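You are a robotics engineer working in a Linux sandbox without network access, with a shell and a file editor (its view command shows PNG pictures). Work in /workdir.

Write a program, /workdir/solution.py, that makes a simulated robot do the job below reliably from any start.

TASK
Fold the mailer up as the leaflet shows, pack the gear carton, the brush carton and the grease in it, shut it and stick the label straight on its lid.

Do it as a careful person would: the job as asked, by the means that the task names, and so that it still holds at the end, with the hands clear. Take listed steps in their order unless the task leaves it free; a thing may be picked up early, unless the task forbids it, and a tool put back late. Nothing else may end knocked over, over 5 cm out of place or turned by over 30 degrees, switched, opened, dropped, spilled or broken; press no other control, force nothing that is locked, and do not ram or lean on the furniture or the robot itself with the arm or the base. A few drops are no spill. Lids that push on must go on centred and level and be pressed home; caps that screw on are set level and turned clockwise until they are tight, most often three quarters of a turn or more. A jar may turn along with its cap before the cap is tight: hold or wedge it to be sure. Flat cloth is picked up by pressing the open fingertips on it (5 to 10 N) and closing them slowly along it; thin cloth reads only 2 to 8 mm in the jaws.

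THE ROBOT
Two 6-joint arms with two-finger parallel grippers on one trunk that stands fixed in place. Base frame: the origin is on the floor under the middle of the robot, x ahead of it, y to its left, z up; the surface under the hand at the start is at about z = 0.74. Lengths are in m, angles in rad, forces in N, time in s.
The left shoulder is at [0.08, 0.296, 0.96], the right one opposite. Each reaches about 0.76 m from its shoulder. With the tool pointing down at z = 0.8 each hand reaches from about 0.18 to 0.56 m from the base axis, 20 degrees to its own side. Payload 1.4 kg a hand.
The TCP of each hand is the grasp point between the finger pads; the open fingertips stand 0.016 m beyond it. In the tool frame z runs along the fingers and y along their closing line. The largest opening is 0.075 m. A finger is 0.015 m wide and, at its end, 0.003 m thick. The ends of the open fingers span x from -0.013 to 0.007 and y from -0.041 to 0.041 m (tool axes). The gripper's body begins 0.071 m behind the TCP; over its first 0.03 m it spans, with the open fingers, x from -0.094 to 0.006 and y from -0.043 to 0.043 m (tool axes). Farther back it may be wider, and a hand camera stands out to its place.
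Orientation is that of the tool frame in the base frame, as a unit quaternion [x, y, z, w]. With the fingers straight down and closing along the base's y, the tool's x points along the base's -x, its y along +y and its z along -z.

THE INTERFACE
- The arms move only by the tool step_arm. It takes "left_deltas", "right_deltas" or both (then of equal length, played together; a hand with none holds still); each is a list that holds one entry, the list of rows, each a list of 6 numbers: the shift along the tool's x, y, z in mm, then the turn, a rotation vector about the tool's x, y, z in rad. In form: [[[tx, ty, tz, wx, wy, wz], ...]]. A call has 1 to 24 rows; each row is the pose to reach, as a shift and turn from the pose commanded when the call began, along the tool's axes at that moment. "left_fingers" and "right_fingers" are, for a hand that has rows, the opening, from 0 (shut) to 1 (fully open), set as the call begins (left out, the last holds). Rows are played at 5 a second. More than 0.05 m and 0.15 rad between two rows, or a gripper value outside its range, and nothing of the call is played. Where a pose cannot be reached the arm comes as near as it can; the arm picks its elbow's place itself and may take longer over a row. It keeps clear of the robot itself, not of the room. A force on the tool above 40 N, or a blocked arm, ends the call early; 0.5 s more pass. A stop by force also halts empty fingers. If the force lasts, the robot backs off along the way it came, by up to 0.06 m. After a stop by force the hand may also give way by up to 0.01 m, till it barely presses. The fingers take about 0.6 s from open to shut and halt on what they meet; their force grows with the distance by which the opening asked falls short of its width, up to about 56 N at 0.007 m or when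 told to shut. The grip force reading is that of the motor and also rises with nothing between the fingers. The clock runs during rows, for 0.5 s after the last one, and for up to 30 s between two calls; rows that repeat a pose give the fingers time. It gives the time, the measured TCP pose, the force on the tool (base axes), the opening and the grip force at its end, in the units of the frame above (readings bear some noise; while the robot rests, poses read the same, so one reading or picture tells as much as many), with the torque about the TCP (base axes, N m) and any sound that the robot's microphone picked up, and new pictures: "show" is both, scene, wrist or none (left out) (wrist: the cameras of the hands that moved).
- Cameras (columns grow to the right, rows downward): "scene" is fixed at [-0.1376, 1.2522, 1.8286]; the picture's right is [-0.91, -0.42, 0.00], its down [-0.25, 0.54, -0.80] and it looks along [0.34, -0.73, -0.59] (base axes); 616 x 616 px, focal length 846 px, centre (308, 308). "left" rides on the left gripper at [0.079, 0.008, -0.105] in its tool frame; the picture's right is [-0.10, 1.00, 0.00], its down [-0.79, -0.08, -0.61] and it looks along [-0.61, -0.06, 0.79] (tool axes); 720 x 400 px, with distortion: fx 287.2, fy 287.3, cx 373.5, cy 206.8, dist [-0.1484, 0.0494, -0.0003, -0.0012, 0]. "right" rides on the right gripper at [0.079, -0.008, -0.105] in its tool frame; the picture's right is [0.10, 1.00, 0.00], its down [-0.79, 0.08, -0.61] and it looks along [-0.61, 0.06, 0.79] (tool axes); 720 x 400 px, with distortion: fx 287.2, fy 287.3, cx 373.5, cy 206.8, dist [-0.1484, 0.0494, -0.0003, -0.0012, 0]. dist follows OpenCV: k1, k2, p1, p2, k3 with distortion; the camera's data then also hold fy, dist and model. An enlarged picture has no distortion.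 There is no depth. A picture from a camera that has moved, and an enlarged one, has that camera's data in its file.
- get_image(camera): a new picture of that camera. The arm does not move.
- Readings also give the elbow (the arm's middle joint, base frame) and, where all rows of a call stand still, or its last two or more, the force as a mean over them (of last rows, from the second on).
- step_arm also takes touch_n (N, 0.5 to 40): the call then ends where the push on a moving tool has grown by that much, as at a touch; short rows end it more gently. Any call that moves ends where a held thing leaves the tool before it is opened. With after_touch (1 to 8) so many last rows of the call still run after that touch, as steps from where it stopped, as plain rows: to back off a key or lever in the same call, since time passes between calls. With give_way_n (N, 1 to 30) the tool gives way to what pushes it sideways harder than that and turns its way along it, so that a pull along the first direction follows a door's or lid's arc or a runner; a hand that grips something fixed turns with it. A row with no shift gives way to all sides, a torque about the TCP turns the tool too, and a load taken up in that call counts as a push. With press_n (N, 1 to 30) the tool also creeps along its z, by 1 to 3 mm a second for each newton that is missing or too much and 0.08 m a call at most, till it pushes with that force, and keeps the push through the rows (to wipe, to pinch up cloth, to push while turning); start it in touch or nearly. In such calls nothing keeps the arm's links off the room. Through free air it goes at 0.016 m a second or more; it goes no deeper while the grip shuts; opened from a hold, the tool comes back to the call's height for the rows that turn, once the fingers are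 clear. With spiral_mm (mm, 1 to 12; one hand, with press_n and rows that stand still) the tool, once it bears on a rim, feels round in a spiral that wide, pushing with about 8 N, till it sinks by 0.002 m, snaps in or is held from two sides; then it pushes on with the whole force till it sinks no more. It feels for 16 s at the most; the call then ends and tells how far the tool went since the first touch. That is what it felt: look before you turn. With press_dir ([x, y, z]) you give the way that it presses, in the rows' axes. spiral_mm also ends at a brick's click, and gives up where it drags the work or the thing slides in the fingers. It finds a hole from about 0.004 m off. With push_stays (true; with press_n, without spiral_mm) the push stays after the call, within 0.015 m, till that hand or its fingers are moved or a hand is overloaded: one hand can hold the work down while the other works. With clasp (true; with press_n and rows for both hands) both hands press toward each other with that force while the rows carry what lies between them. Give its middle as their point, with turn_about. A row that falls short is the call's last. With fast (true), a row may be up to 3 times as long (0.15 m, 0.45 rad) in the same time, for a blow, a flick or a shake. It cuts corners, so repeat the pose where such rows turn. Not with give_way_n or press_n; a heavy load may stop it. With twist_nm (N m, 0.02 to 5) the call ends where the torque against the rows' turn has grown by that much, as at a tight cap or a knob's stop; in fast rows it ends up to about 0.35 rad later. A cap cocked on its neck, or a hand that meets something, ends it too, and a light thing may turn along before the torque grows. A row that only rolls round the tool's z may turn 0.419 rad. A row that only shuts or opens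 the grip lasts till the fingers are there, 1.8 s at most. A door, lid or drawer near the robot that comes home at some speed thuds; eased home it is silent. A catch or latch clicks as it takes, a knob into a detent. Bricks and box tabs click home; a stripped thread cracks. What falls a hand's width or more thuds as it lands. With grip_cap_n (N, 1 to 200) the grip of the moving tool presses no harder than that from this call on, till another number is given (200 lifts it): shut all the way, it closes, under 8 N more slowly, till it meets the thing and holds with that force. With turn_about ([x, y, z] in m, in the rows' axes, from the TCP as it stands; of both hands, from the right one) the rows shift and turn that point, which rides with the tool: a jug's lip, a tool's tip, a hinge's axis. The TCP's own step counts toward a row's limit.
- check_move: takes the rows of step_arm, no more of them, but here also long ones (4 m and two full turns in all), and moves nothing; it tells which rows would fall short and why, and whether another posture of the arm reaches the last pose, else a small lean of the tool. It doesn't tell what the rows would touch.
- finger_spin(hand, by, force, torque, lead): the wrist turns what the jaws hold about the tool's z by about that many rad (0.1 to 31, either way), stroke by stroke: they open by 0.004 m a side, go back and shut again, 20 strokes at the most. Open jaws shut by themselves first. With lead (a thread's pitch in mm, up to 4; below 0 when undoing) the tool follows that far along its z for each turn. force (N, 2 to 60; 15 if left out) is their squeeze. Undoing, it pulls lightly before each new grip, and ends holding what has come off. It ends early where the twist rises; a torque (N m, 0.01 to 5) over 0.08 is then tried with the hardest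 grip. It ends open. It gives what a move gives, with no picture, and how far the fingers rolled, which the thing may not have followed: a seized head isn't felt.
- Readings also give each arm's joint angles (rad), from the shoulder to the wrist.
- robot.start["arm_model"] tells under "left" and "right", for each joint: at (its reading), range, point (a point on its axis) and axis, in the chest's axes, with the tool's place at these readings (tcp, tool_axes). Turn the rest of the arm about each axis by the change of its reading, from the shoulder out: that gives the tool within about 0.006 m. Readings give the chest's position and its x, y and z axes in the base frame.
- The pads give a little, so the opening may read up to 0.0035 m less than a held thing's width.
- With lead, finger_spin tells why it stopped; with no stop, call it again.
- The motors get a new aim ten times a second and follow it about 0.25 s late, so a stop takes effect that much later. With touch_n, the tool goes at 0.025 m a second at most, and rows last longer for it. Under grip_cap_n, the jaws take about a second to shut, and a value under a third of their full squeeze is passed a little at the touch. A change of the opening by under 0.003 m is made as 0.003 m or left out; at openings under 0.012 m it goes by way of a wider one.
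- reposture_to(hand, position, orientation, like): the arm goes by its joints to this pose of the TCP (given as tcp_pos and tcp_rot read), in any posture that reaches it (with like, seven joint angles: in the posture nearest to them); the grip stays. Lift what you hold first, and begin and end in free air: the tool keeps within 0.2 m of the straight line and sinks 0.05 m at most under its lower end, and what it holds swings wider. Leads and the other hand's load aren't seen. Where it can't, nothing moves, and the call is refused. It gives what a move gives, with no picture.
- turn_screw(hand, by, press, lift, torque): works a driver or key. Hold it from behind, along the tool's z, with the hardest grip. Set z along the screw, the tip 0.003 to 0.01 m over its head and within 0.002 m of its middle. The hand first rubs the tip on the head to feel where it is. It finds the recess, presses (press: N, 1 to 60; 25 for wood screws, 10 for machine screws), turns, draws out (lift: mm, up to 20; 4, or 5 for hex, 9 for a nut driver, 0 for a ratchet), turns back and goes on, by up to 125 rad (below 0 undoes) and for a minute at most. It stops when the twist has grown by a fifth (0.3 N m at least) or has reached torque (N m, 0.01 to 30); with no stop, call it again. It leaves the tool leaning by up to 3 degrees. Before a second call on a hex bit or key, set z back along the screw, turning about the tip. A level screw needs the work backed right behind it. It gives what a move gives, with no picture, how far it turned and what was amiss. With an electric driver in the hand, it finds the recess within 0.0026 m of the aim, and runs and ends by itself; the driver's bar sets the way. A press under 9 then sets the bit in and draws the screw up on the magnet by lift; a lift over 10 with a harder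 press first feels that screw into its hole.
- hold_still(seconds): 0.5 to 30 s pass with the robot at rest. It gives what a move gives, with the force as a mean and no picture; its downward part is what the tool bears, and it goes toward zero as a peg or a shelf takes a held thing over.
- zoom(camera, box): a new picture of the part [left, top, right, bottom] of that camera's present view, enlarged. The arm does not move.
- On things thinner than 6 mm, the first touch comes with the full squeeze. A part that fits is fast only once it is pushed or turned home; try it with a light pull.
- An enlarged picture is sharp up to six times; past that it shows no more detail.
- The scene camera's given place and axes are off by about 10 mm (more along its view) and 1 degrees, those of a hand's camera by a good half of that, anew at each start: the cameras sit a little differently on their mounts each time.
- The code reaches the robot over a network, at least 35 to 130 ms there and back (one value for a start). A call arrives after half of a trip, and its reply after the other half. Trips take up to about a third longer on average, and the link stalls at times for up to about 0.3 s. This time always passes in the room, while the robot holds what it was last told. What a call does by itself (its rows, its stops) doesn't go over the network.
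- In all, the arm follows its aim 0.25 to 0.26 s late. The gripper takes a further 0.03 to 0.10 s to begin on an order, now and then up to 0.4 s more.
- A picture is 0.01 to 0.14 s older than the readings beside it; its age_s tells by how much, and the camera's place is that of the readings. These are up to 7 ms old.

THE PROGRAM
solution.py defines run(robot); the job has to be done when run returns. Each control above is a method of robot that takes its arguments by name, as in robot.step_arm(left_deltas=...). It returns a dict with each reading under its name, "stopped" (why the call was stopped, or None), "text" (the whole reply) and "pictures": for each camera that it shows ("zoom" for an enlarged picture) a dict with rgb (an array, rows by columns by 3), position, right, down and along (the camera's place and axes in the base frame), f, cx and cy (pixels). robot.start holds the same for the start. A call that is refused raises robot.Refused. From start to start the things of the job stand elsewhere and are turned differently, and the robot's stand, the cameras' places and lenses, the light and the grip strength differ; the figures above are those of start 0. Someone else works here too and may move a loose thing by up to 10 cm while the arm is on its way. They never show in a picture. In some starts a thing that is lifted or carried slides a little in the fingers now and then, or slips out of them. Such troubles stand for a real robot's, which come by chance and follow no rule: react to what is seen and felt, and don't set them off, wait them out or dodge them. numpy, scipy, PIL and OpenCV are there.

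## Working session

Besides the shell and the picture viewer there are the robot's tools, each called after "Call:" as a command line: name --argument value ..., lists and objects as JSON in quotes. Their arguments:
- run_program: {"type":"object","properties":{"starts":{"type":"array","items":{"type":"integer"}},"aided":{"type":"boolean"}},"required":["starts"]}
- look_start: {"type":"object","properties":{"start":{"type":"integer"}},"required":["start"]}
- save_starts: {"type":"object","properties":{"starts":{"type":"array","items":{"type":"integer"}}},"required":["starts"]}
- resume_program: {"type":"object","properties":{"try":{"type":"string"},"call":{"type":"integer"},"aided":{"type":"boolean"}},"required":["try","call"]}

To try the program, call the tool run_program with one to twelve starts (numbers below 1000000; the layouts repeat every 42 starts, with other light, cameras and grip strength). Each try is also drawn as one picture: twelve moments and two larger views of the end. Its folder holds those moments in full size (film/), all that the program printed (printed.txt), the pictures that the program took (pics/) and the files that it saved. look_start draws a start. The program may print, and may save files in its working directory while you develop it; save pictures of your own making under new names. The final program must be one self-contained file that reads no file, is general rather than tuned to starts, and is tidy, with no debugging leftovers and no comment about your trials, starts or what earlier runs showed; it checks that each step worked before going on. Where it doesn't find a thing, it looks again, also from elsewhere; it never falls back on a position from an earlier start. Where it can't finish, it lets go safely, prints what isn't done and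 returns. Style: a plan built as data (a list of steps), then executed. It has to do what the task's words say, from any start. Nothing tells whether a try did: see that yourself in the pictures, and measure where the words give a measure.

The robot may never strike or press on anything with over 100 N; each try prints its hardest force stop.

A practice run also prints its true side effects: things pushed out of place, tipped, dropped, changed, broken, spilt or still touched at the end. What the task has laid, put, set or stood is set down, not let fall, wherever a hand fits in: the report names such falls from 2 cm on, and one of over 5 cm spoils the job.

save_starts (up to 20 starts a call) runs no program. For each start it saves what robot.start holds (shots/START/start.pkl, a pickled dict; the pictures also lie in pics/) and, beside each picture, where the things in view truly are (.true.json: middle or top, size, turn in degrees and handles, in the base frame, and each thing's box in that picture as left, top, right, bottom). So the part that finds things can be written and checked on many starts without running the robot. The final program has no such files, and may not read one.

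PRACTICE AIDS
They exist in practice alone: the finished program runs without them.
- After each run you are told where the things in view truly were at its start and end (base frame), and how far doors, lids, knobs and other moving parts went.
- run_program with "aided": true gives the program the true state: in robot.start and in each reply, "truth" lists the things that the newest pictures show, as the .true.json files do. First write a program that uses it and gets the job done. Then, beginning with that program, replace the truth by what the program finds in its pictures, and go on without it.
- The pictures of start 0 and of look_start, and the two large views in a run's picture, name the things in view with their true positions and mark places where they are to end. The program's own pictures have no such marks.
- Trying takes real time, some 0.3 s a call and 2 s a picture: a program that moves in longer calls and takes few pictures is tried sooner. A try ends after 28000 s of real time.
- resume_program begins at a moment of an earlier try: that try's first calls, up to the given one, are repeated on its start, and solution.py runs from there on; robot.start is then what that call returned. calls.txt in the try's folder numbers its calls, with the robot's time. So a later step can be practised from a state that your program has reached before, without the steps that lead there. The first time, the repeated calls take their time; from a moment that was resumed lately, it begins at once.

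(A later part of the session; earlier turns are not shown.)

```bash
cd /workdir; cat src/m_job.py src/n_survey.py
```

```text
# ---------------------------------------------------------------- the robot at work

def apart(a, b):
    """How far two poses on the bench differ, a turn counting as its sweep at 0.15 m."""
    return max(np.linalg.norm((a - b)[:2, 3]), 0.15 * abs(wrap(heading(a) - heading(b))))


Cargo = namedtuple("Cargo", "name grasp origin")
BOX_INSIDE = np.mgrid[-80:81:4, -48:49:4, 16:17].reshape(3, -1).T * MM


class Job:
    """What the robot knows of the bench, and its means to look and to act."""

    def __init__(self, robot):
        self.rig = Rig(robot)
        self.scene_view = View(robot.start["pictures"]["scene"])
        self.survey = Survey(self.rig.arms, self.scene_view.frame)
        self.room = Room(self.rig.arms)
        self.pilot = Pilot(self.rig, self.room, self.scene_view.frame[:3, 3])
        self.berths, self.grip, self.anchor, self.cargo, self.packed, self.locked = {}, None, None, None, set(), set()

    # ---- looking

    def camera_pose(self, camera):
        return self.survey.scene if camera == "scene" else self.rig.arms[camera].tip @ self.rig.arms[camera].camera

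    def look(self, camera):
        view = self.rig.look(camera)
        view.frame, view.camera = self.camera_pose(camera), camera
        return view

    def zoom(self, points):
        """An enlarged scene picture of these points."""
        side = self.scene_view.rgb.shape[0]
        pixels = np.nan_to_num(self.scene_view.project(points, self.survey.scene))
        half = np.clip(np.ptp(pixels, axis=0).max() / 2 + 12, side / 10, side / 2 - 1)
        middle = np.clip((pixels.min(0) + pixels.max(0)) / 2, half, side - half)
        view = self.rig.zoom("scene", np.r_[middle - half, middle + half])
        view.frame, view.camera = self.survey.scene @ inverse(self.survey.given) @ view.frame, "scene"
        return view

    def look_at(self, name, points, nearest=0.22, farthest=0.36, tried=()):
        self.fly(name, self.pilot.vantage(name, points, nearest, farthest, tried), 0.0, rest=2)
        return self.look(name)

    def card_points(self, creases=()):
        """Points on the mailer, more of them on what these creases swing."""
        frames = panel_frames(self.room.angles)
        return np.vstack([apply(self.room.box @ frames[name], CARD_POINTS[name][::24 if name in creases else 90])
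                          for name in PANELS])

    def sightings(self, *views):
        balls = np.vstack([self.pilot.bulk(name)[0] for name in HANDS]).astype(float)
        return [Sighting(view, balls, 2.5 if view.camera in self.holders else 1.0) for view in views]

    def measure(self, sightings, creases=()):
        """Fit the mailer to some pictures, searching all round if it has been moved; returns the fit if it is sound."""
        room = self.room
        fit = MailerFit(sightings, room.box, room.angles, creases, self.locked)
        if not fit.sound:
            sightings = sightings + self.sightings(self.look("scene"))
            fit = max([fit] + [MailerFit(sightings, box, room.angles, creases, self.locked)
                               for box in likely_places(sightings, room.box, room.angles)], key=lambda fit: fit.score)
        if fit.sound:
            room.box, room.angles = fit.flat, fit.angles
            return fit

    def inspect(self, name, creases=()):
        """Measure the mailer, and above all these creases, with a free hand's camera and the others.
        What doesn't show well is looked at again from elsewhere."""
        sightings, eyes, unseen, fit = [], [], creases, None
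        for _ in range(3):
            points = self.card_points(unseen)
            view = self.look_at(name, points, tried=eyes)
            eyes.append(view.frame[:3, 3])
            sightings = sightings[:1] * bool(fit) + self.sightings(view, self.zoom(points), *map(self.look, self.holders))
            fit = self.measure(sightings, creases)
            unseen = fit.unseen(creases) if fit else creases
            if fit and (not unseen or len(eyes) > 1):
                break
        if not fit:
            raise Failed("the mailer can't be made out")

    def notice(self, name, view):
        """Look for an item or the label in a picture, near its last place first."""
        kind, room = KINDS[name], self.room
        last = room.items[name].frame if name in room.items else room.label if name == "label" else None
        place = None if last is None else spot(view, kind, last[:2, 3] - 0.06, last[:2, 3] + 0.06)
        if place is None:
            place = spot(view, kind, (0.18, -0.6), (0.78, 0.6))
        if place is None:
            return False
        if name == "label":
            place = place @ flat_pose(0, 0, np.pi * (place[0, 1] < 0))
            room.label = place @ pose([0, -LABEL_LENGTH / 2, kind.size[2]])
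            room.feeder = Thing(place @ pose([0, 0.0425, 0]), (0.12, 0.118, 0.075))
        else:
            turned = 0.0 if last is None else heading(last) - heading(place)
            turned = turned if kind.ring is not None else np.pi * round(turned / np.pi)
            room.items[name] = Thing(place @ flat_pose(0, 0, turned), kind.size)
        return True

    def find(self, name):
        """Search for an item or the label: at its last place, from the scene camera, then all over the bench."""
        known = self.room.label if name == "label" else self.room.items[name].frame if name in self.room.items else None
        side = self.rig.arms[LABELLER if name == "label" else PACKER].side

        def from_hand(place):
            return self.look_at(HANDS[int(place[1] < 0)], place + _disc(140, 0)[::2], 0.25, 0.42)

        def from_scene():
            for hand in HANDS:
                self.park(hand)
            self.rig.wait(0.5)
            return self.look("scene")

        looks = [partial(from_hand, known[:3, 3])] * 2 if known is not None else []
        looks += [from_scene] + [partial(from_hand, np.array([x, y * side, BENCH + 0.03]))
                                 for y in (0.4, 0.15, -0.1, -0.35) for x in (0.32, 0.56)]
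        for look in looks:
            with suppress(Failed):
                if self.notice(name, look()):
                    return
        raise Failed(f"the {name} is nowhere to be seen")

    # ---- moving

    @property
    def holders(self):
        return [self.grip.cast.hand(role) for role in self.grip.hold.roles] if self.grip else []

    def park(self, name):
        if name not in self.berths:
            self.berths[name] = self.pilot.berth(name)
        if np.abs(self.rig.arms[name].aim - self.berths[name]).max() > 0.05:
            self.pilot.fly(name, self.berths[name], 0.0, rest=0)

    def make_way(self, name, tips):
        """Park the other hand if it is idle and in the way of these poses."""
        other = other_hand(name)
        q = self.rig.arms[name].linkage.joints(np.array(tips))
        if other not in self.holders and (ball_gaps(self.pilot.bulk(name, q, 0.04), self.pilot.bulk(other)) < 0.03).any():
            self.park(other)

    def fly(self, name, goal, width=None, rest=0):
        self.make_way(name, [blend(self.rig.arms[name].aim, goal, 0.5), goal])
        self.pilot.fly(name, goal, width, rest)

    def play(self, moves, frame=None):
        """Play moves given in a frame: the box's unless told otherwise, and for a hand that holds on, its anchor."""
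        frame, clicks = self.room.box if frame is None else frame, self.rig.clicks
        frames = {name: self.anchor if name in self.holders and self.grip.hold is not BACKSTOP else frame for name in HANDS}
        movers = [name for name in HANDS if any(name in move.paths for move in moves)]
        if len(movers) == 1:
            self.make_way(movers[0], [frames[movers[0]] @ tip for move in moves for tip, _ in move.paths[movers[0]]])
        arrived = set(self.holders)
        for move in moves:
            if move.clicks and self.rig.clicks >= clicks + move.clicks:
                continue
            paths = {name: [(frames[name] @ tip, frames[name][:3, :3] @ push) for tip, push in path]
                     for name, path in move.paths.items()}
            for name in [name for name in paths if name not in arrived]:
                arrived.add(name)
                if np.abs(self.rig.arms[name].aim - paths[name][0][0]).max() > 0.05:
                    self.pilot.fly(name, paths[name][0][0], move.fingers.get(name))
            self.rig.move(paths, move.pace, move.fingers, **move.options)
            self.room.angles = {**self.room.angles, **move.card}
            for name, path in paths.items():
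                self.verify(name, move, *path[-1])
                if move.taps:
                    frames[name] = self.room.box = self.feel(name, path[-1][0], move.taps) @ frames[name]
            if move.dwell:
                self.rig.wait(move.dwell)

    def verify(self, name, move, tip, push):
        arm = self.rig.arms[name]
        if move.exact:
            self.rig.settle(name, tip, push)
        if move.firm and name not in self.holders and np.linalg.norm((arm.aim - arm.tip)[:3, 3]) > 0.012:
            raise Failed(f"the {name} hand slid off")
        if move.span and not move.span[0] < arm.width < move.span[1]:
            raise Failed(f"the {name} hand has no proper grip")

    def feel(self, name, over, offsets):
        """Tap the card at these offsets ahead of a pose till the fingertips sink into slots; returns the shift to there."""
        arm, heights = self.rig.arms[name], []
        for offset in offsets:
            shift = pose(-unit(over[:3, 0] * [1, 1, 0]) * offset * MM)
            down = raised(shift @ over, -3)
            self.rig.move({name: [shift @ over, shift @ over, down, (down, press(4))]}, 0.005, rest=2)
            heights.append(arm.tip[2, 3])
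            if heights[-1] < np.median(heights[:-1] or heights) - 1 * MM:
                return shift
            self.rig.move({name: [down, shift @ over]}, 0.005, rest=0)
        raise Failed(f"the {name} hand doesn't find the slots")

    def approach(self, name, moves):
        """Go to where a hand's moves begin and look at the mailer from there, since someone may have moved it."""
        first = next(move for move in moves if name in move.paths)
        for _ in range(3):
            seen = self.room.box
            self.fly(name, seen @ first.paths[name][0][0], 0.0, rest=2)
            if not self.measure(self.sightings(self.look(name), self.zoom(self.card_points()))):
                self.inspect(name)
            if apart(seen, self.room.box) < 0.015:
                break

    def take(self, grip):
        if grip == self.grip:
            return
        self.leave()
        if grip.hold:
            cast, hold = grip
            self.approach(cast.hand(HOLDER), cast.moves(hold.take(cast.angles(self.room.angles))))
            self.play(cast.moves(hold.take(cast.angles(self.room.angles))))
            self.grip, self.anchor = grip, self.room.box

    def leave(self):
        if self.grip:
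            self.play(self.grip.cast.moves(self.grip.hold.leave(self.grip.cast.angles(self.room.angles))))
            self.grip = None

    def carry(self, leg):
        """Take the mailer along a leg of its route, and correct what it then is off by."""
        cast, hold = leg.grip
        self.take(leg.grip)
        if WORKER not in hold.roles:
            self.park(cast.worker)
        for boxes in (leg.boxes[1:], leg.boxes[-1:]):
            mirror = MIRROR if cast.side < 0 else np.eye(4)
            shifts = [inverse(self.anchor) @ box @ inverse(self.room.box) @ self.anchor for box in boxes]
            self.play(cast.moves([hold.carry([mirror @ shift @ mirror for shift in shifts])]))
            self.anchor, self.room.box = self.anchor @ shifts[-1], boxes[-1]
            self.play(cast.moves(hold.take(self.room.angles)[-1:]))
            if WORKER in hold.roles:
                self.leave()
            self.inspect(cast.worker)
            if self.grip is None or apart(self.room.box, boxes[-1]) < 0.006:
                break

    def pick_up(self, name, choose):
        """Hover over an item till it is seen to lie still, then lift it. Choose gives a grasp and what goes with it."""
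        for _ in range(4):
            grasp, rest = choose()
            planned, cast = self.room.items[name].frame, Cast(grasp.hand, 1)
            self.play(cast.moves([hover_move(grasp.tip, grasp.width)]), planned @ grasp.skew)
            if not self.notice(name, self.look(grasp.hand)):
                self.find(name)
            elif apart(planned, self.room.items[name].frame) < 0.02:
                place = self.room.items[name].frame @ grasp.skew
                self.play(cast.moves(pick_moves(grasp.tip, grasp.width)), place)
                self.pilot.loads[grasp.hand], self.cargo = ITEM_LOAD, Cargo(name, grasp, place)
                del self.room.items[name]
                return rest
        raise Failed(f"the {name} doesn't lie where it was seen")

    def unload(self):
        self.pilot.loads[self.cargo.grasp.hand], self.cargo = NO_LOAD, None

    def put_on_bench(self, place):
        name, grasp, _ = self.cargo
        self.play(Cast(grasp.hand, 1).moves(put_moves(grasp.tip, grasp.width, 35)), place)
        self.unload()
        self.room.items[name] = Thing(place, KINDS[name].size)

    def set_aside(self, name, box, angles, sweeps):
        self.leave()
        self.put_on_bench(self.pick_up(name, partial(side_place, self.room, name, box, angles, sweeps)))

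    def locate(self, name):
        """Find out where an item that has left the hand has got to: into the box, or else onto the bench."""
        inside, eyes = apply(self.room.box, BOX_INSIDE), []
        for _ in range(2 if len(self.locked) == 2 * len(LOCKED) else 0):
            view = self.look_at(min(HANDS, key=self.pilot.distance_to_box), inside[::23], 0.2, 0.3, eyes)
            eyes.append(view.frame[:3, 3])
            if KINDS[name].shows(view.colours(view.project(inside)[None])).sum() > 18:
                self.packed.add(name)
                return
        self.find(name)
        if (np.abs(apply(inverse(self.room.box), self.room.items[name].frame[:3, 3])) < BOX_INSIDE.max(0))[:2].all() and eyes:
            self.packed.add(name)
            del self.room.items[name]

    # ---- after a setback

    def lift_clear(self, name):
        """Take the load off a hand that is near something, open it unless it carries, and lift it."""
        arm = self.rig.arms[name]
        if self.pilot.gaps(name, arm.posture[None], arm.width)[0] < 0.02:
            width = min(arm.width + 0.018, 0.075) if arm.width > 0.0005 else 0.0
            with suppress(Failed):
                self.rig.move({name: arm.tip}, fingers={} if len(self.pilot.loads[name]) else {name: width}, grip_cap_n=200, rest=2)
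            way = UP if len(self.pilot.loads[name]) else unit(UP - arm.aim[:3, 2])
            for _ in range(3):
                with suppress(Failed):
                    self.rig.move({name: pose(0.025 * way) @ arm.aim}, 0.013, rest=0)

    def let_go(self):
        """Free both hands: the mailer is set down, and an item that is still in the fingers goes back to its place."""
        if self.cargo:
            arm = self.rig.arms[self.cargo.grasp.hand]
            if arm.width < self.cargo.grasp.width + 0.004:
                self.rig.move({arm.name: arm.aim}, fingers={arm.name: 0.0}, grip_cap_n=18, rest=6)
            if not 0.012 < arm.width < self.cargo.grasp.width + 0.004:
                self.unload()
        holder = self.grip.cast.hand(HOLDER) if self.grip and WORKER not in self.grip.hold.roles else None
        for name in HANDS:
            if name != holder:
                self.lift_clear(name)
        if holder:
            held = self.rig.arms[holder].aim @ inverse(self.grip.cast.tip(self.grip.hold.tip))
            if held[2, 2] > 0.98 and apart(held, self.anchor) > 0.02:
                self.anchor = self.room.box = flat_pose(*held[:2, 3], heading(held), self.anchor[2, 3])
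            try:
                self.leave()
            except Failed:
                self.lift_clear(holder)
        self.grip = None
        if self.cargo:
            self.put_on_bench(self.cargo.origin)

    def take_stock(self, creases):
        """Look the mailer over, and find any item that has gone astray."""
        self.inspect(min((name for name in HANDS if not len(self.pilot.loads[name])), key=self.pilot.distance_to_box), creases)
        for name in ITEMS:
            if name not in self.room.items and name not in self.packed:
                self.locate(name)


# ---------------------------------------------------------------- getting to know the bench and the arms

def sight_blank(job, view, camera):
    """If a picture shows the flat blank, add it to the survey; returns how far from its known place it seemed."""
    survey = job.survey
    found = lock_on_blank(view, view.frame, survey.blank() if survey.places else None)
    if not found:
        return None
    seen = view.frame @ inverse(found[0])
    if not survey.places:
        survey.new_place(seen)
    off = apart(seen, survey.blank())
    if camera == "scene" and off > 0.005 and any(sighting[0] == "scene" for sighting in survey.sightings):
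        survey.new_place(seen)
    elif camera != "scene" and off > 0.02 and len(survey.sightings) > 3:
        sight_blank(job, job.look("scene"), "scene")
    survey.add(camera, *found)
    survey.solve()
    job.room.box = survey.blank()
    return off


def find_blank(job):
    """Find the flat blank in the first pictures, park the hands and look again."""
    views = {camera: View(picture) for camera, picture in job.rig.robot.start["pictures"].items()}
    for camera in ("scene",) + HANDS:
        sight_blank(job, views[camera], camera)
    job.pilot.ceiling = BENCH + 0.06
    for name in HANDS:
        job.park(name)
    job.rig.wait(0.5)
    sight_blank(job, job.look("scene"), "scene")
    for name in HANDS * 2:
        if job.room.box is None:
            sight_blank(job, job.look_at(name, [0.4, 0, BENCH] + _disc(400, 0), 0.3, 0.42), name)
    if job.room.box is None:
        raise Failed("the mailer is nowhere to be seen")
    sight_blank(job, job.zoom(job.card_points()), "scene")


def note_limits(job, views):
    edge, leaflet = bench_limits(views)
    job.room.edge = edge or TRUNK[0].frame[0, 3] + TRUNK[0].half[0] + 0.02
    job.room.leaflet = leaflet or Thing(job.room.box @ flat_pose(0, 0, -heading(job.room.box)) @ pose([0.38, 0, 0]), (0.15, 0.7, 0.3))


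def calibrate(job, name, pictures=12):
    """Look at the blank from the postures that tell most about an arm's errors; returns the pictures."""
    arm, random, count = job.rig.arms[name], job.pilot.random, 2500
    places = random.uniform([0.24, -0.08, 0.83], [0.52, 0.26, 0.90], (count, 3)) * [1, arm.side, 1]
    radials = np.degrees(np.arctan2(*(places[:, :2] - arm.linkage.foot).T[::-1]))
    stances = random.uniform([-100, 0, -140], [100, 50, 140], (count, 3)) + radials[:, None] * [1, 0, 1]
    tips = np.array([pose(place, tool_axes(*stance)) for place, stance in zip(places, stances)])
    tips = tips[in_wrist_view(tips @ arm.camera, apply(job.room.box, RIM_POINTS[::4])).mean(1) > 0.5]
    tips, postures = job.pilot.usable(name, tips, 0.025, 120)
    slopes = [arm.camera_model(q)[1] / np.array([6e-4] * 3 + [1.5e-3] * 3)[:, None] for q in postures]
    first, views, used = HANDS.index(name) * len(ERROR_MEAN), [], np.zeros(len(tips), bool)
    while len(views) < pictures and used.sum() < min(len(tips), 2 * pictures):
        covariance = job.survey.covariance[first:, first:][:len(ERROR_MEAN), :len(ERROR_MEAN)]
        gains = np.array([np.linalg.slogdet(np.eye(6) + slope @ covariance @ slope.T)[1] for slope in slopes])
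        k = (gains - 0.3 * job.pilot.effort(name, postures) - 99 * used).argmax()
        used[k] = True
        with suppress(Failed):
            job.fly(name, tips[k], 0.0, rest=2)
            view = job.look(name)
            if sight_blank(job, view, name) is not None:
                view.frame = job.camera_pose(name)
                views.append(view)
    job.park(name)
    return views


def get_ready(job):
    """Measure the bench, the arms' errors and the places of all things."""
    find_blank(job)
    note_limits(job, [job.look("scene")])
    views = [view for name in HANDS for view in calibrate(job, name)[-5:]]
    job.rig.wait(0.5)
    views.append(job.look("scene"))
    sight_blank(job, views[-1], "scene")
    note_limits(job, views)
    missing = [name for name in KINDS if not job.notice(name, views[-1])]
    for name in sorted(missing, key=lambda name: name != "label"):
        job.find(name)
    job.pilot.ceiling = BENCH
```

```bash
cd /workdir; cat src/f_hand.py
```

```text
# ---------------------------------------------------------------- moves at the box
# One hand works and the other holds. Moves are written for the box's right side, in mm in the box frame with
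# z above the bench; a Cast gives them to the real hands and mirrors them for the left side.

WORKER, HOLDER = "worker", "holder"
CORNER = (6, 0)
ON_CARD = (0.0005, 0.007)
MIRROR = np.diag([-1.0, 1, 1, 1])


class Move:
    """Paths of the hands, with the pace and the options to play them by. Card and lean tell how the mailer is
    folded and tilted at their end; span is the opening that a good grip then reads. An exact move is corrected
    till it arrives, a firm one must meet resistance, and one with clicks is left out once so many were heard.
    Taps are the offsets at which the fingertips then feel for the floor's slots."""

    def __init__(self, paths, pace=0.03, fingers=None, card=None, lean=None, dwell=0.0,
                 exact=False, firm=False, span=None, clicks=None, taps=(), **options):
        self.paths = {name: waypoints(path) for name, path in paths.items()}
        self.pace, self.fingers, self.card, self.lean, self.dwell = pace, fingers or {}, card or {}, lean, dwell
        self.exact, self.firm, self.span, self.clicks, self.taps, self.options = exact, firm, span, clicks, taps, options


class Cast(namedtuple("Cast", "worker side")):
    """The hand that works, and whether the moves are played as written (1) or mirrored (-1)."""

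    def hand(self, role):
        return self.worker if role == WORKER else other_hand(self.worker)

    def angles(self, angles):
        swap = {"left": "right", "right": "left"} if self.side < 0 else {}
        return {" ".join(swap.get(word, word) for word in name.split()): angle for name, angle in angles.items()}

    def tip(self, tip):
        return tip if self.side > 0 else MIRROR @ tip @ np.diag([1.0, -1, 1, 1])

    def moves(self, moves):
        cast = [copy(move) for move in moves]
        for move in cast:
            move.paths = {self.hand(role): [(self.tip(tip), push * [self.side, 1, 1]) for tip, push in path]
                          for role, path in move.paths.items()}
            move.fingers = {self.hand(role): width for role, width in move.fingers.items()}
            move.card = self.angles(move.card)
        return cast


CASTS = [Cast(hand, side) for hand in HANDS for side in (1, -1)]


def _shut_fingers():
    """Points on the shut fingers in the fingertip frame."""
    sections = np.array([(0, -5, 6, 2.5), (30, -36, 8, 6), (48, -52, 8, 14), (66, -95, 8, 24), (87, -95, 8, 24)])
    points = []
    for up in np.r_[0:30:1.5, 30:88:4]:
        x0, x1, thick = (np.interp(up, sections[:, 0], sections[:, k]) for k in (1, 2, 3))
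        points += [(x, y, -up) for x in np.linspace(x0, x1, 4) for y in (0, thick, -thick)]
    return np.array(points) * MM


SHUT_FINGERS = _shut_fingers()


def hand_axes(facing, pitch=0.0, roll=0.0):
    """Tool axes in the box frame. Facing 0 looks to the back, 90 to the left; pitch leans the fingertips
    the way the hand faces, roll to the left of that."""
    upright = turn(UP * (90 + facing) * DEG) @ np.diag([-1.0, 1.0, -1.0])
    return upright @ turn([-roll * DEG, 0, 0]) @ turn([0, -pitch * DEG, 0])


def hand_at(x, y, z, axes, point=(0, 0)):
    """Fingertip pose in the box frame that puts this point of the fingertips at the place."""
    return pose(np.array([x, y, z]) * MM - UP * CARD / 2, hand_axes(*axes)) @ pose([-point[0] * MM, -point[1] * MM, 0])


def behind(frame, panel, spot, edge, axes):
    """Fingertip pose at which the shut fingers touch a panel's outer face. The tips aim at a spot of the flat
    pattern, or nearer to the edge beyond it where the edge would else meet the fingers high up."""
    for x, y in np.linspace(spot, edge, 30):
        tip = pose(apply(frame, [x * MM, y * MM, 0]), hand_axes(*axes))
        points = apply(inverse(frame) @ tip, SHUT_FINGERS)
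        depth = np.where(_inside(PANELS[panel][3], points[:, :2] / MM), points[:, 2], -1.0)
        if SHUT_FINGERS[depth.argmax(), 2] > -23 * MM:
            break
    tip[:3, 3] -= frame[:3, 2] * (depth.max() + CARD / 2)
    return tip


def shifted(tip, x, y, z):
    return pose(np.array([x, y, z]) * MM) @ tip


def raised(tip, rise):
    return shifted(tip, 0, 0, rise)


def press(newtons):
    return np.array([0.0, 0.0, -newtons])


def slack(path):
    return [tip for tip, _ in path]


def spring_back(peak):
    """The angle that a crease keeps after being folded to this one."""
    return 0.6 * (peak - 8)


def tilted(y, angle):
    """The box tilted about a line on the bench that runs across it."""
    return hinge(np.array([0, y * MM, -CARD / 2]), [1, 0, 0], angle * DEG)


def arc(angles, crease, contact, first, last, force=0.0, grip=0.0):
    """Path that folds a crease from one angle to another by pushing on a panel.
    While the panel is low, a push toward the crease keeps its edge from sliding down the finger."""
    panel, spot, edge, stances = contact
    path = []
    for angle in np.linspace(first, last, int(np.ceil(abs(last - first) / 8)) + 1):
        frame = panel_frames({**angles, crease: angle})[panel]
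        axes = [np.interp(angle, list(stances), values) for values in zip(*stances.values())]
        inward = np.cross(frame[:3, :3] @ np.r_[PANELS[crease][2], 0], frame[:3, 2])
        push = force * frame[:3, 2] + grip * max(np.cos(angle * DEG), 0) * inward
        path.append((behind(frame, panel, spot, edge, axes), push))
    return path


# ---------------------------------------------------------------- ways to hold the mailer

class Hold:
    """Take and leave give a hold's moves; effort is its cost to the router when it's taken just to carry."""
    roles, effort, tip = (HOLDER,), 1.0, None

    def carry(self, shifts):
        """Take the mailer through these shifts of its frame, just off the bench."""
        path = [raised(shift @ self.tip, 6) for shift in [np.eye(4)] + shifts]
        return Move({HOLDER: path + [shifts[-1] @ self.tip]}, 0.012, carrying=True)


class Bridge(Hold):
    """A pinch on the floor's card between two slots, with the fingertips' corners in the slots."""
    effort, span = 1.5, (0.031, 0.037)

    def __init__(self, x):
        self.tip = hand_at(x + 0.8, 0, 0.5, (-90, 32, 0), CORNER)

    def take(self, angles):
        down = raised(self.tip, 1.5)
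        return [Move({HOLDER: [raised(down, 70), raised(down, 8)]}, fingers={HOLDER: 0.048}, grip_cap_n=200),
                Move({HOLDER: raised(down, 3)}, 0.004, taps=(-5, 0.7, 2.2, -0.8, 3.7, -2.3, 5.2, 1.4)),
                Move({HOLDER: (down, press(5))}, fingers={HOLDER: 0.0}, span=self.span, grip_cap_n=30, rest=8),
                Move({HOLDER: self.tip})]

    def leave(self, angles):
        return [Move({HOLDER: self.tip}, fingers={HOLDER: 0.05}, grip_cap_n=200, rest=2),
                Move({HOLDER: [raised(self.tip, 10), raised(self.tip, 70)]}, 0.02)]


class Pin(Hold):
    """Both fingertips press the card on the bench; the press builds up in stages."""

    def __init__(self, tip, width):
        self.tip, self.width = tip, width

    def take(self, angles):
        return [Move({HOLDER: [raised(self.tip, 80), raised(self.tip, 8)]}, fingers={HOLDER: self.width}, grip_cap_n=200),
                Move({HOLDER: self.tip}, 0.006, rest=0)] \
            + [Move({HOLDER: (self.tip, press(force))}, 0.006, firm=True) for force in (5, 10, 15)]

    def leave(self, angles):
        return [Move({HOLDER: [self.tip, raised(self.tip, 8)]}, 0.006), Move({HOLDER: raised(self.tip, 80)})]


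class WallPinch(Hold):
    """A pinch on the front wall, which stands the box firmly on the bench."""
    effort = 0.8
    tip = hand_at(-52, -HALF_DEPTH, 37, (-90, 30, 0))

    def take(self, angles):
        over = shifted(self.tip, 0, -50 * np.cos(angles["front"] * DEG), 0)
        return [Move({HOLDER: [raised(over, 80), raised(over, 30)]}, fingers={HOLDER: 0.032}, grip_cap_n=200),
                Move({HOLDER: over}, 0.01),
                Move({HOLDER: [blend(over, self.tip, 0.5), self.tip]}, 0.002, {HOLDER: 0.0}, {"front": 90}, span=ON_CARD, rest=4),
                Move({HOLDER: (self.tip, press(8))}, 0.005)]

    def leave(self, angles):
        return [Move({HOLDER: self.tip}), Move({HOLDER: self.tip}, fingers={HOLDER: 0.028}, rest=2),
                Move({HOLDER: [raised(self.tip, 30), raised(self.tip, 80)]}, 0.02)]


class TuckPinch(Hold):
    """A pinch on the tuck flap of the upright lid."""
    tip = hand_at(-35, HALF_DEPTH, 190, (-90, 35, 0))

    def bent(self, bend):
        return self.riding({"back": 90, "lid": -bend / 8, "tuck": bend})

    def riding(self, angles):
        return panel_frames(angles)["tuck"] @ inverse(panel_frames({"back": 90})["tuck"]) @ self.tip

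    def take(self, angles):
        over = pose(self.riding(angles)[:3, 3], self.tip[:3, :3])
        return [Move({HOLDER: [shifted(over, -50, 0, 35), shifted(over, -25, 0, 15)]}, fingers={HOLDER: 0.05}, grip_cap_n=200),
                Move({HOLDER: over}, 0.012),
                Move({HOLDER: [blend(over, self.tip, 0.5), self.tip]}, 0.004, {HOLDER: 0.0}, {"lid": 0, "tuck": 0},
                     span=ON_CARD, rest=4),
                Move({HOLDER: (self.tip, press(4))}, 0.005)]

    def leave(self, angles):
        tip = self.bent(angles["tuck"] if angles["tuck"] > 15 else 0)
        return [Move({HOLDER: tip}, 0.012), Move({HOLDER: tip}, fingers={HOLDER: 0.03}, rest=2),
                Move({HOLDER: [tip @ pose([0, 0, -0.06]), shifted(tip, -90, -40, 30)]}, 0.02)]


class Backstop(Hold):
    """A finger behind the back wall, so that the box can be pushed from the front."""
    tip = hand_at(0, HALF_DEPTH + 7, 30, (-90, 30, 0), (0, -21))

    def take(self, angles):
        way = [shifted(self.tip, -150, 15, 90), shifted(self.tip, -40, 15, 30), shifted(self.tip, 0, 8, 0)]
        return [Move({HOLDER: way}, 0.02, {HOLDER: 0.042}, grip_cap_n=200), Move({HOLDER: self.tip}, 0.004)]

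    def leave(self, angles):
        return [Move({HOLDER: [shifted(self.tip, 0, 12, 10), shifted(self.tip, -150, 15, 90)]}, 0.02)]

    def bracing(self, path):
        """The worker's path, with the holder pushing back from behind the box."""
        path = waypoints(path)
        return {WORKER: path, HOLDER: [(self.tip, np.array([0, -push[1], 0])) for _, push in path]}


class Clasp(Hold):
    """Both hands' shut fingers on the ends of the closed box, to slide it."""
    roles = (WORKER, HOLDER)
    tip = hand_at(97.5, 0, 22, (0, 20, 22))

    def paths(self, stages):
        """Both hands' paths through stages of (the box's shift, mm out, mm up, squeeze)."""
        return {role: [(shift @ cast.tip(shifted(self.tip, out, 0, up)), shift[:3, 0] * -cast.side * squeeze)
                       for shift, out, up, squeeze in stages]
                for role, cast in ((WORKER, Cast("right", 1)), (HOLDER, Cast("left", -1)))}

    def take(self, angles):
        return [Move(self.paths([(np.eye(4), 25, 60, 0), (np.eye(4), 12, 0, 0)]), 0.02, {WORKER: 0.0, HOLDER: 0.0}),
                Move(self.paths([(np.eye(4), 0, 0, 0), (np.eye(4), 0, 0, 4)]), 0.005)]

    def carry(self, shifts):
        return Move(self.paths([(shift, 0, 0, 4) for shift in shifts]), 0.008)

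    def leave(self, angles):
        return [Move(self.paths([(np.eye(4), 0, 0, 0), (np.eye(4), 15, 0, 0), (np.eye(4), 25, 60, 0)]), 0.012)]


BRIDGES = [Bridge(86), Bridge(-86)]
FLOOR_PIN = Pin(hand_at(-30, 29, 3, (-90, 35, 0), CORNER), 0.044)
FLAP_PIN = Pin(hand_at(-190, 0, 3, (0, 15, 0), CORNER), 0.036)
WALL_PINCH, TUCK_PINCH, BACKSTOP, CLASP = WallPinch(), TuckPinch(), Backstop(), Clasp()
```

```bash
cd /workdir; cat src/g_moves.py
```

```text
# ---------------------------------------------------------------- folding the walls

def over_finger(under, away, then):
    """The holder lifts its end of the blank, a finger goes under it, and the floor is pressed on the bench again."""
    grip, lean = BRIDGES[0].tip, hinge(np.array([-0.215, 0, 0]), [0, 1, 0], -5.7 * DEG)
    brace = then[1] * [-1, -1, 0]
    return [Move({WORKER: [raised(away, 80), raised(away, 25)]}, fingers={WORKER: 0.0}), Move({HOLDER: grip}, rest=0),
            Move({HOLDER: lean @ grip}, 0.005, lean=lean, span=Bridge.span),
            Move({WORKER: [away, under]}, 0.007),
            Move({HOLDER: [(grip, brace), (grip, brace + press(11))], WORKER: then}, 0.004, lean=np.eye(4))]


def lift_front_moves(angles, peak=78):
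    """The finger wedges the wall up by its edge; twice, since a fresh crease is stiff."""
    contact = ("front", (62, -104), (62, -113), {0: (90, 25, -38)})
    path = arc(angles, "front", contact, 28, peak, 3.0, 2.0)
    back = slack(arc(angles, "front", contact, peak - 6, spring_back(peak) - 15))
    under = shifted(path[0][0], 0, -7, 0)
    away = shifted(under, 0, -22, 0)
    lift = over_finger(under, away, path[0])
    return lift + [Move({WORKER: path[1:]}, 0.006, card={"front": 40}, dwell=1), Move({WORKER: back + [away]}, 0.01)] \
        + lift[1:] + [Move({WORKER: path[1:]}, 0.006, card={"front": peak}, dwell=1),
                      Move({WORKER: back + [shifted(back[-1], 0, -15, 50)]}, 0.012, card={"front": spring_back(peak)})]


def front_moves(angles, peak=148):
    """The finger's flank pushes the wall's edge until the wall is steep, then the fingertips press it down."""
    contact = ("front", (45, -104), (45, -113), {30: (90, 30, -22), 100: (90, 30, -5)})
    path = arc(angles, "front", contact, angles["front"], peak, 2.6, 3.0)
    first = shifted(path[0][0], 0, -8, -2)
    back = slack(arc(angles, "front", contact, peak - 6, spring_back(peak) - 15))
    return [Move({WORKER: [raised(first, 70), raised(first, 8), first]}, fingers={WORKER: 0.0}),
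            Move({WORKER: [path[0][0]] + path[:2]}, 0.005), Move({WORKER: path[2:4]}, 0.006),
            Move({WORKER: path[4:8]}, 0.006, card={"front": 85}),
            Move({WORKER: path[8:]}, 0.007, card={"front": peak}, exact=True, dwell=3),
            Move({WORKER: back + [raised(back[-1], 50)]}, 0.015, card={"front": spring_back(peak)})]


BACK_STANCES = {27: (0, 10, 55), 90: (30, 10, 30), 150: (50, 0, 20)}
TUCK_CONTACT = ("tuck", (55, 242), (77, 242), BACK_STANCES)


def lifting_tuck(angles, last, x=55, inward=0.7):
    """Path that swings the back wall up by the tuck flap, with a push that keeps the finger under the flap.
    The steeper the flap, the lower the fingertips aim, so that its round corner stays above them."""
    path = []
    for back in np.linspace(angles["back"], last, int(np.ceil((last - angles["back"]) / 8)) + 1):
        y = np.interp(back, (27, 60), (241, 228))
        path += arc({**angles, "lid": 9}, "back", ("tuck", (x, y), (77, y), BACK_STANCES), back, back, 1.2)
    return [(tip, push + [-inward, 0, 0]) for tip, push in path]


def lift_back_moves(angles, peak=65):
    under = hand_at(62, 242, 6, BACK_STANCES[27])
    back = slack(arc(angles, "back", TUCK_CONTACT, peak, spring_back(peak) - 14))
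    return over_finger(under, shifted(under, 38, 0, 0), (under, np.array([-0.7, 0, 0.5]))) \
        + [Move({WORKER: lifting_tuck({**angles, "back": 4}, peak)}, 0.014, card={"back": peak}, dwell=1),
           Move({WORKER: back + [shifted(back[-1], 50, 0, 15)]}, 0.025, card={"back": spring_back(peak)})]


def back_moves(angles, peak=150):
    """The finger lifts the tuck flap from its side, slides down the lid and presses the wall."""
    now, stances = angles["back"], BACK_STANCES
    wall = ("back", (50, 102), (50, 102), stances)
    first = arc(angles, "back", TUCK_CONTACT, now - 7, now - 7)[0][0]
    away = shifted(first, 62, 0, 3)
    rise = lifting_tuck({**angles, "back": min(now, 55)}, 90, 36, 0.5)
    over = [arc({**angles, "lid": 3}, "back", ("lid", (50, y), (82, 222), stances), angle, angle, force)[0]
            for y, angle, force in ((185, 112, 1.0), (170, 124, 1.1), (145, 130, 1.4), (120, 133, 2.0))]
    over += arc(angles, "back", wall, 135, 135, 3.0) + arc(angles, "back", wall, peak, peak, 14)
    back = slack(arc(angles, "back", wall, peak - 6, 125))
    back += slack(arc(angles, "back", ("lid", (50, 185), (82, 222), stances), 112, spring_back(peak) - 15))
    return [Move({WORKER: [raised(away, 60), away, first]}, fingers={WORKER: 0.0}),
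            Move({WORKER: rise[:3]}, 0.012), Move({WORKER: rise[3:5]}, 0.012), Move({WORKER: rise[5:]}, 0.016, card={"back": 92}),
            Move({WORKER: over[:-1]}, 0.014, card={"back": 140}),
            Move({WORKER: over[-1]}, 0.014, card={"back": peak}, dwell=3),
            Move({WORKER: back}, 0.02, card={"back": spring_back(peak)}, rest=0),
            Move({WORKER: shifted(back[-1], 60, 0, 20)}, 0.02)]


def ear_moves(angles, end, peak=161):
    """Push an ear round from its outer face, far enough for it to spring back to square."""
    ear, sign = f"right {end} ear", 1 if end == "back" else -1
    stances = {0: (0, 30, 40), 70: (0, 32, 30), 120: (0, 45, 30)} if end == "back" else {0: (100, 45, 0)}
    contact = (ear, (133, 78 * sign), (133, 92 * sign), stances)
    path = arc(angles, ear, contact, angles[ear], peak, 1.0)
    back = slack(arc(angles, ear, contact, peak - 8, 135 if end == "back" else spring_back(peak) - 25))
    first = shifted(path[0][0], 0, 9 * sign, 0)
    if end == "back":
        way_in = [shifted(first, 60, -25, 70), shifted(first, 45, 0, 25), shifted(first, 25, 0, 3)]
    else:
        way_in = [raised(first, 70)]
    return [Move({WORKER: way_in + [first]}, 0.02, fingers={WORKER: 0.0}),
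            Move({WORKER: path}, 0.008, card={ear: peak}, exact=True, dwell=2),
            Move({WORKER: back + [raised(back[-1], 55)]}, 0.012,
                 card={"right front ear": angles["right front ear"], ear: spring_back(peak)})]


def square_back_moves(angles, peak=93):
    """Folding the ears leaves the back wall leaning; a push on the lid's wing stands it up again."""
    contact = ("right wing", (115, 178), (130, 178), {0: (10, 25, 48)})
    path = arc({**angles, "lid": 6, "right wing": 6}, "back", contact, angles["back"], peak, 0.8)
    first = slack(arc(angles, "back", contact, angles["back"] - 8, angles["back"] - 8))[0]
    last = slack(arc(angles, "back", contact, 76, 76))[0]
    return [Move({WORKER: [shifted(first, 60, -50, 30), shifted(first, 45, 0, 15), first]}, fingers={WORKER: 0.0}),
            Move({WORKER: path}, 0.014, card={"back": peak}, exact=True),
            Move({WORKER: [last, shifted(last, 50, 0, 15)]}, 0.012, card={"back": 87})]


SIDE_CONTACT = ("right inner", (190, -10), (212, -10), {15: (0, 25, 40), 50: (0, 30, 42), 90: (0, 38, 22)})
ROLLED = {"right outer": 90, "right top": 82, "right inner": 98}
LOCKED = {**ROLLED, "right front ear": 90, "right back ear": 90}


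def raise_side_moves(angles):
    """The holder tips the box back so that a finger gets under the side flap's end and swings it upright."""
    grip, give = WALL_PINCH.tip, 0 if angles["left inner"] > 45 else 12
    tipped = [tilted(HALF_DEPTH, -24 * share) @ hinge(np.array([0, -HALF_DEPTH * MM, 0]), [1, 0, 0], give * share * DEG) @ grip
              for share in (0, 0.5, 1)]
    path = arc(angles, "right outer", SIDE_CONTACT, 14, 97, 0.9, 0.4)
    back = slack(arc(angles, "right outer", SIDE_CONTACT, 85, 35))
    under = hand_at(198, -26, 7, (0, 25, 42))
    away = shifted(under, 36, 0, 0)
    return [Move({WORKER: [raised(away, 100), raised(away, 50)]}, fingers={WORKER: 0.0}),
            Move({HOLDER: tipped}, 0.006, lean=tilted(HALF_DEPTH, -24)),
            Move({WORKER: [away, under]}, 0.01),
            Move({HOLDER: [tipped[2], tipped[1], raised(grip, 2)], WORKER: [under, raised(under, 5), path[0]]}, 0.005,
                 card={"right outer": 14}, lean=np.eye(4)),
            Move({HOLDER: (grip, press(8))}),
            Move({WORKER: path}, 0.014, card={"right outer": 97}, dwell=2),
            Move({WORKER: back + [shifted(back[-1], 15, 0, 60)]}, 0.025, card={"right outer": 50})]


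def astride(width):
    return hand_at(96.5 - width / 2, -6, 20, (0, 38, 0), (3, 0))


def rolled(roll):
    top = min(0.7 * roll, 88)
    return {"right outer": 91, "right top": top, "right inner": roll - top}


def rolling(roll, width=52, reach=191):
    """One open fingertip on the inner wall, which is rolled over by so many degrees."""
    frame = panel_frames(rolled(roll))["right inner"]
    x, _, z = apply(frame, np.array([reach, 0, -1.4]) * MM) / MM + [0, 0, 1.4]
    tip = hand_at(x + np.interp(roll, (60, 110), (2.5, 0)), -6, z, (0, 38, np.interp(roll, (0, 70), (22, 0))), (3, width / 2))
    return tip, np.interp(roll, (0, 40), (1, 2.2)) * frame[:3, 2] if roll < 125 else press(2.5)


def roll_flap_moves(angles):
    """One finger stands the side flap up and rolls its inner wall over."""
    roll = angles["right top"] + angles["right inner"]
    if roll < 30:
        rise = arc({**angles, **rolled(0)}, "right outer", SIDE_CONTACT, min(angles["right outer"], 55) - 7, 91, 0.8)
    else:
        rise = arc(angles, "right outer", SIDE_CONTACT[:3] + ({0: (0, 38, 10)},), min(angles["right outer"], 80) - 7, 91, 0.8)
    rise = [(tip @ pose([0, -0.026, 0]), push) for tip, push in rise]
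    first, rolls = rise[0][0], np.linspace(10 if roll < 30 else roll, 100, 10)
    return [Move({WORKER: [shifted(first, 45, 0, 45), shifted(first, 25, 0, 15), first]}, fingers={WORKER: 0.052}, grip_cap_n=200),
            Move({WORKER: rise}, 0.014, card={"right outer": 91})] \
        + [Move({WORKER: [rolling(roll) for roll in part]}, 0.007, card=rolled(part[-1])) for part in (rolls[:5], rolls[5:])]


def catch_roll_moves(angles):
    """A rolled wall that has sprung open is stood up from outside, with the other finger beyond its edge."""
    def outside(outer):
        x, _, z = apply(panel_frames({"right outer": outer})["right outer"], np.array([142, 0, -1.4]) * MM) / MM
        return hand_at(x + 8 * np.cos(outer * DEG), -6, z, (0, 38, 0), (3, -37))

    now = min(angles["right outer"], 90)
    first = shifted(outside(now), 4, 0, 0)
    return [Move({WORKER: [raised(first, 60), first]}, 0.012, {WORKER: 0.074}, grip_cap_n=200),
            Move({WORKER: [(outside(outer), np.array([-1.2, 0, 0])) for outer in np.linspace(now, 91, 5)]}, 0.006, card=rolled(117)),
            Move({WORKER: shifted(outside(91), 7, 0, 0)}, 0.003, {WORKER: 0.06})]


def lock_side_moves(angles):
    """The fingers shut on the rolled wall till its tabs stand in their slots, then press on its top till they click."""
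    roll, grip = angles["right top"] + angles["right inner"], astride(12)
    top = hand_at(87.5, 0, 62, (0, 38, 0), CORNER)
    if angles["right outer"] > 80 and roll > 160:
        moves = [Move({WORKER: [raised(grip, 95), raised(grip, 50)]}, fingers={WORKER: 0.036}, grip_cap_n=200),
                 Move({WORKER: grip}, 0.008)]
    else:
        moves = roll_flap_moves(angles) if roll < 95 else catch_roll_moves(angles)
        moves += [Move({WORKER: rolling(*stage)}, 0.005, {WORKER: stage[1] * MM})
                  for stage in ((120, 48, 195), (138, 42, 200), (152, 36, 206))]
        moves += [Move({WORKER: (astride(27), press(1))}, 0.003, {WORKER: 0.027})]
    return moves + [Move({WORKER: (astride(19), press(1))}, 0.003, {WORKER: 0.019}, ROLLED),
                    Move({WORKER: astride(14)}, 0.003, {WORKER: 0.014}, clicks=2),
                    Move({WORKER: (grip, press(2))}, fingers={WORKER: 0.0}, clicks=2, grip_cap_n=20, rest=4),
                    Move({WORKER: grip}, fingers={WORKER: 0.024}, grip_cap_n=200, rest=2),
                    Move({WORKER: raised(grip, 54)}, 0.015),
                    Move({WORKER: raised(top, 8)}, 0.005, {WORKER: 0.003}, exact=True, clicks=2, rest=3),
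                    Move({WORKER: top}, 0.003, clicks=2)] \
        + [Move({WORKER: (top, press(force))}, 0.005, clicks=2, rest=2) for force in (6, 11, 16)] \
        + [Move({WORKER: [raised(top, 4), raised(top, 50)]}, 0.02)]


# ---------------------------------------------------------------- packing

def opening_for(width):
    return min(width + 0.032, 0.075)


def hover_move(grasp, width):
    return Move({WORKER: raised(grasp, 70)}, fingers={WORKER: opening_for(width)}, grip_cap_n=200, rest=2)


def pick_moves(grasp, width):
    return [Move({WORKER: raised(grasp, 35)}, rest=0), Move({WORKER: grasp}, 0.008),
            Move({WORKER: grasp}, fingers={WORKER: 0.0}, span=(width - 0.007, width + 0.003), grip_cap_n=18, rest=6),
            Move({WORKER: [raised(grasp, 15), raised(grasp, 35)]}, 0.015, span=(width - 0.007, width + 0.003), carrying=True)]


def put_moves(grasp, width, rise):
    return [Move({WORKER: [raised(grasp, rise), raised(grasp, 15)]}, 0.02, carrying=True),
            Move({WORKER: (grasp, press(1))}, 0.004, carrying=True),
            Move({WORKER: grasp}, fingers={WORKER: width + 0.008}, grip_cap_n=200, rest=2),
            Move({WORKER: [raised(grasp, 25), raised(grasp, max(rise, 60))]}, 0.015)]


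# ---------------------------------------------------------------- wings, tuck flap and lid

def wing_moves(angles, peak=152):
    """Push a wing round from behind, far enough for it to spring back to about square."""
    wing = "right wing"
    contact = (wing, (121, 181), (130, 181), {0: (90, 45, 0), 90: (75, 45, -12), 150: (55, 50, -15)})
    path = arc(angles, wing, contact, angles[wing], peak, 1.8)
    back = slack(arc(angles, wing, contact, peak - 8, spring_back(peak) - 25))
    first = shifted(path[0][0], 0, 10, 0)
    return [Move({WORKER: [shifted(first, 60, -30, 20), shifted(first, 45, 0, 10), first]}, 0.02, {WORKER: 0.0}),
            Move({WORKER: path}, 0.008, card={wing: peak}, exact=True, dwell=2),
            Move({WORKER: back + [shifted(back[-1], 50, -20, 20)]}, 0.012, card={wing: spring_back(peak)})]


def bend_tuck_moves(angles, peak=74):
    rest = spring_back(peak)
    return [Move({HOLDER: [(TUCK_PINCH.bent(bend), press(3)) for bend in np.linspace(0, peak, 9)]}, 0.012,
                 card={"tuck": peak}, dwell=2),
            Move({HOLDER: [TUCK_PINCH.bent(bend) for bend in np.linspace(peak, rest, 5)]}, 0.012, card={"tuck": rest})]


def on_tuck(angles, lid, tuck, force=0.0):
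    """The worker's fingertips on the tuck flap's face; the push has a part toward the crease, to hold the lid up."""
    frame = panel_frames({**angles, "lid": lid, "tuck": tuck})["tuck"]
    tip = behind(frame, "tuck", (0, 255), (0, 275), (75, 50, -15))
    return tip, force * (frame[:3, 2] - frame[:3, 1] * max(0.0, np.cos(tuck * DEG)))


def lower_lid_moves(angles):
    """Swing the lid down far enough for it to spring back to half open."""
    now = angles["tuck"]
    first = on_tuck(angles, angles["lid"] - 4, now)[0]
    down = [on_tuck(angles, lid, now + lid / 6, 0.3 + lid / 110) for lid in np.linspace(angles["lid"], 76, 9)]
    up = [on_tuck(angles, lid, now)[0] for lid in (66, 55, 42, 34)]
    return [Move({WORKER: [shifted(first, 110, 0, 25), shifted(first, 30, 0, 20), first]}, 0.02, {WORKER: 0.0}),
            Move({WORKER: down}, 0.014, card={"lid": 76}, dwell=1),
            Move({WORKER: up + [shifted(up[-1], 20, -45, 0)]}, 0.014, card={"lid": 41})]


def curl_tuck_moves(angles, peak=136):
    """The shut fingers' flaring flank pushes the tuck flap's edge toward the lid's hinge, which bends the flap under."""
    def on_edge(lid, tuck, roll, force=0.0):
        _, y, z = apply(panel_frames({**angles, "lid": lid, "tuck": tuck})["tuck"], [0, 0.2755, 0]) / MM
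        return hand_at(-14, y - 12 + roll / 2, z - 22, (90, 40, -roll)), force * unit(np.array([0, HALF_DEPTH - y, WALL - z]))

    path = [on_edge(*stage) for stage in np.linspace((angles["lid"], angles["tuck"], 6, 0.8), (40, 110, 6, 2.8), 9)]
    deep = [on_edge(*stage) for stage in np.linspace((39, 118, 9, 2.9), (33, peak, 19, 3.2), 4)]
    back = slack([on_edge(*stage) for stage in ((36, 120, 10), (38, 100, 6), (38, spring_back(peak) - 8, 6))])
    first = shifted(path[0][0], 0, -12, 8)
    return [Move({WORKER: [raised(first, 40), first]}, 0.015, {WORKER: 0.0}),
            Move(BACKSTOP.bracing(path[:5]), 0.005), Move(BACKSTOP.bracing(path[5:]), 0.005, card={"tuck": 110}),
            Move(BACKSTOP.bracing(deep), 0.005, card={"lid": 33, "tuck": peak}, dwell=1),
            Move(BACKSTOP.bracing(back + [shifted(back[-1], 0, -12, 0), shifted(back[-1], 0, -12, 55)]), 0.01,
                 card={"lid": 38, "tuck": spring_back(peak)})]


def tuck_in_moves(angles, peak=117):
    """One fingertip on the flap's face takes the lid down and curls the flap; the other then sinks the lid,
    so that the flap goes in behind the front wall."""
    def leading(y, z, width=54, roll=18):
        return hand_at(12, y, z, (88, 40, -roll), (CORNER[0], width / 2))

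    def curling(lid, tuck, force=0.0, down=0.0):
        face = panel_frames({**angles, "lid": lid, "tuck": tuck})["tuck"]
        _, y, z = apply(face, [0, 0.265, -CARD / 2]) / MM
        return leading(y, z + 1.4), force * face[:3, 2] + press(down)

    lid, now = angles["lid"], angles["tuck"]
    low, first = min(lid + 16, 58), curling(lid - 4, now)[0]
    dip = [curling(*stage) for stage in ((lid, now, 0.3), ((lid + low) / 2, now + 2, 1.0), (low, now + 12, 1.7))]
    curl = [curling(*stage) for stage in np.linspace((low, now + 24, 2.1, 0.4), (55, peak, 2.4, 1.4), 3)]
    moves = [Move({WORKER: [shifted(first, 0, -10, 20), first]}, 0.012, {WORKER: 0.054}),
             Move(BACKSTOP.bracing(dip), 0.005),
             Move(BACKSTOP.bracing(curl), 0.005, card={"lid": 55, "tuck": peak}, firm=True)]
    for y, z, width, roll, forth, down in ((-44, 70, 53, 17, 1.6, 3), (-47, 64, 51, 15, 1.0, 4.2), (-55, 63, 48, 12, 0.4, 4.2)):
        last = leading(y + 0.6 * (peak - 117), z, width, roll), np.array([0, forth, -down])
        moves.append(Move(BACKSTOP.bracing(last), 0.003, {WORKER: width * MM}, firm=True))
    last = leading(-70, 60, 48, 10)
    return moves + [Move(BACKSTOP.bracing((last, press(3))), 0.003, card={"lid": 78, "tuck": 94}),
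                    Move({WORKER: [last, raised(last, 20), shifted(last, 0, -10, 60)]}, 0.008)]


def press_lid_moves(angles):
    contact = ("lid", (0, 208), (0, 208), {0: (60, 35, -10)})
    path = arc({**angles, "tuck": 95}, "lid", contact, angles["lid"] - 6, 90, 2.0)
    return [Move({WORKER: [shifted(path[0][0], 0, -45, 15), raised(path[0][0], 15)]}, 0.02, {WORKER: 0.0}),
            Move({WORKER: path}, 0.005, card={"lid": 91, "tuck": 88}), Move({WORKER: (path[-1][0], press(5))}, 0.005, dwell=2),
            Move({WORKER: [path[-1][0], raised(path[-1][0], 40)]}, 0.008)]


# ---------------------------------------------------------------- the label
# Label frame: origin in the middle of the end that stands out over the feeder, y along the label, z up.

LABEL_WIDTH, LABEL_LENGTH = 0.056, 0.080
LID_TOP = pose([0, 0, 57.2 * MM], turn([2.2 * DEG, 0, 0]))
LABEL_MIDDLE = 20.7


def label_pinch(reach, rise, slope, skew):
    """Fingertip pose in the label frame: so far in from the end and so high (mm), pointing down the slope."""
    return pose(np.array([0, reach, rise]) * MM, hand_axes(90, skew, slope - 90))


def take_label_moves(slope, skew):
    pinch = label_pinch(15, 2, slope, skew)
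    away = shifted(pinch, 0, -30, 0)
    return [Move({WORKER: [raised(away, 30), away]}, fingers={WORKER: 0.024}, grip_cap_n=200),
            Move({WORKER: pinch}, 0.005),
            Move({WORKER: pinch}, fingers={WORKER: 0.0}, rest=5),
            Move({WORKER: shifted(pinch, 0, 0, 15)}, 0.003),
            Move({WORKER: shifted(pinch, 0, 10, 40)}, 0.004),
            Move({WORKER: shifted(pinch, 0, 10, 85)}, 0.005)]


def lay_label_moves(place, skew, free=69.0, slope=48):
    """Set the label's far end down, lower the rest about it and draw the lower finger out from under it."""
    def holding(angle, *shift):
        at = label_pinch(80 - free * np.cos(angle * DEG) + (slope - angle) / 40, free * np.sin(angle * DEG), slope - 3, skew)
        return place @ (shifted(at @ pose([0, -0.005, 0]), *shift) if shift else at)

    touch = holding(slope + 2)
    return [Move({WORKER: [raised(touch, 30), raised(touch, 10)]}, 0.02, carrying=True),
            Move({WORKER: [holding(angle) for angle in np.linspace(slope + 2, 5, 7)]}, 0.003, carrying=True),
            Move({WORKER: holding(5, 0, 0, 0)}, fingers={WORKER: 0.01}, rest=2),
            Move({WORKER: holding(5, 0, -12, -1)}, 0.002), Move({WORKER: holding(5, 0, -30, 0)}, 0.003),
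            Move({WORKER: holding(5, 0, -35, 50)}, 0.02)]


def smooth_label_moves(place):
    """Dab the label down from its far end to its near end."""
    tips = [pose(apply(place, [0, y * MM, 0])) @ hand_at(0, 0, 1.4, (0, 15, 0), CORNER) for y in (72, 56, 40, 24, 7)]
    moves = [Move({WORKER: raised(tips[0], 40)}, fingers={WORKER: 0.028})]
    for tip in tips:
        moves += [Move({WORKER: raised(tip, 10)}, 0.02, rest=0), Move({WORKER: [tip, (tip, press(4))]}, 0.005),
                  Move({WORKER: [tip, raised(tip, 10)]}, 0.01, rest=0)]
    return moves + [Move({WORKER: raised(tips[-1], 50)})]
```

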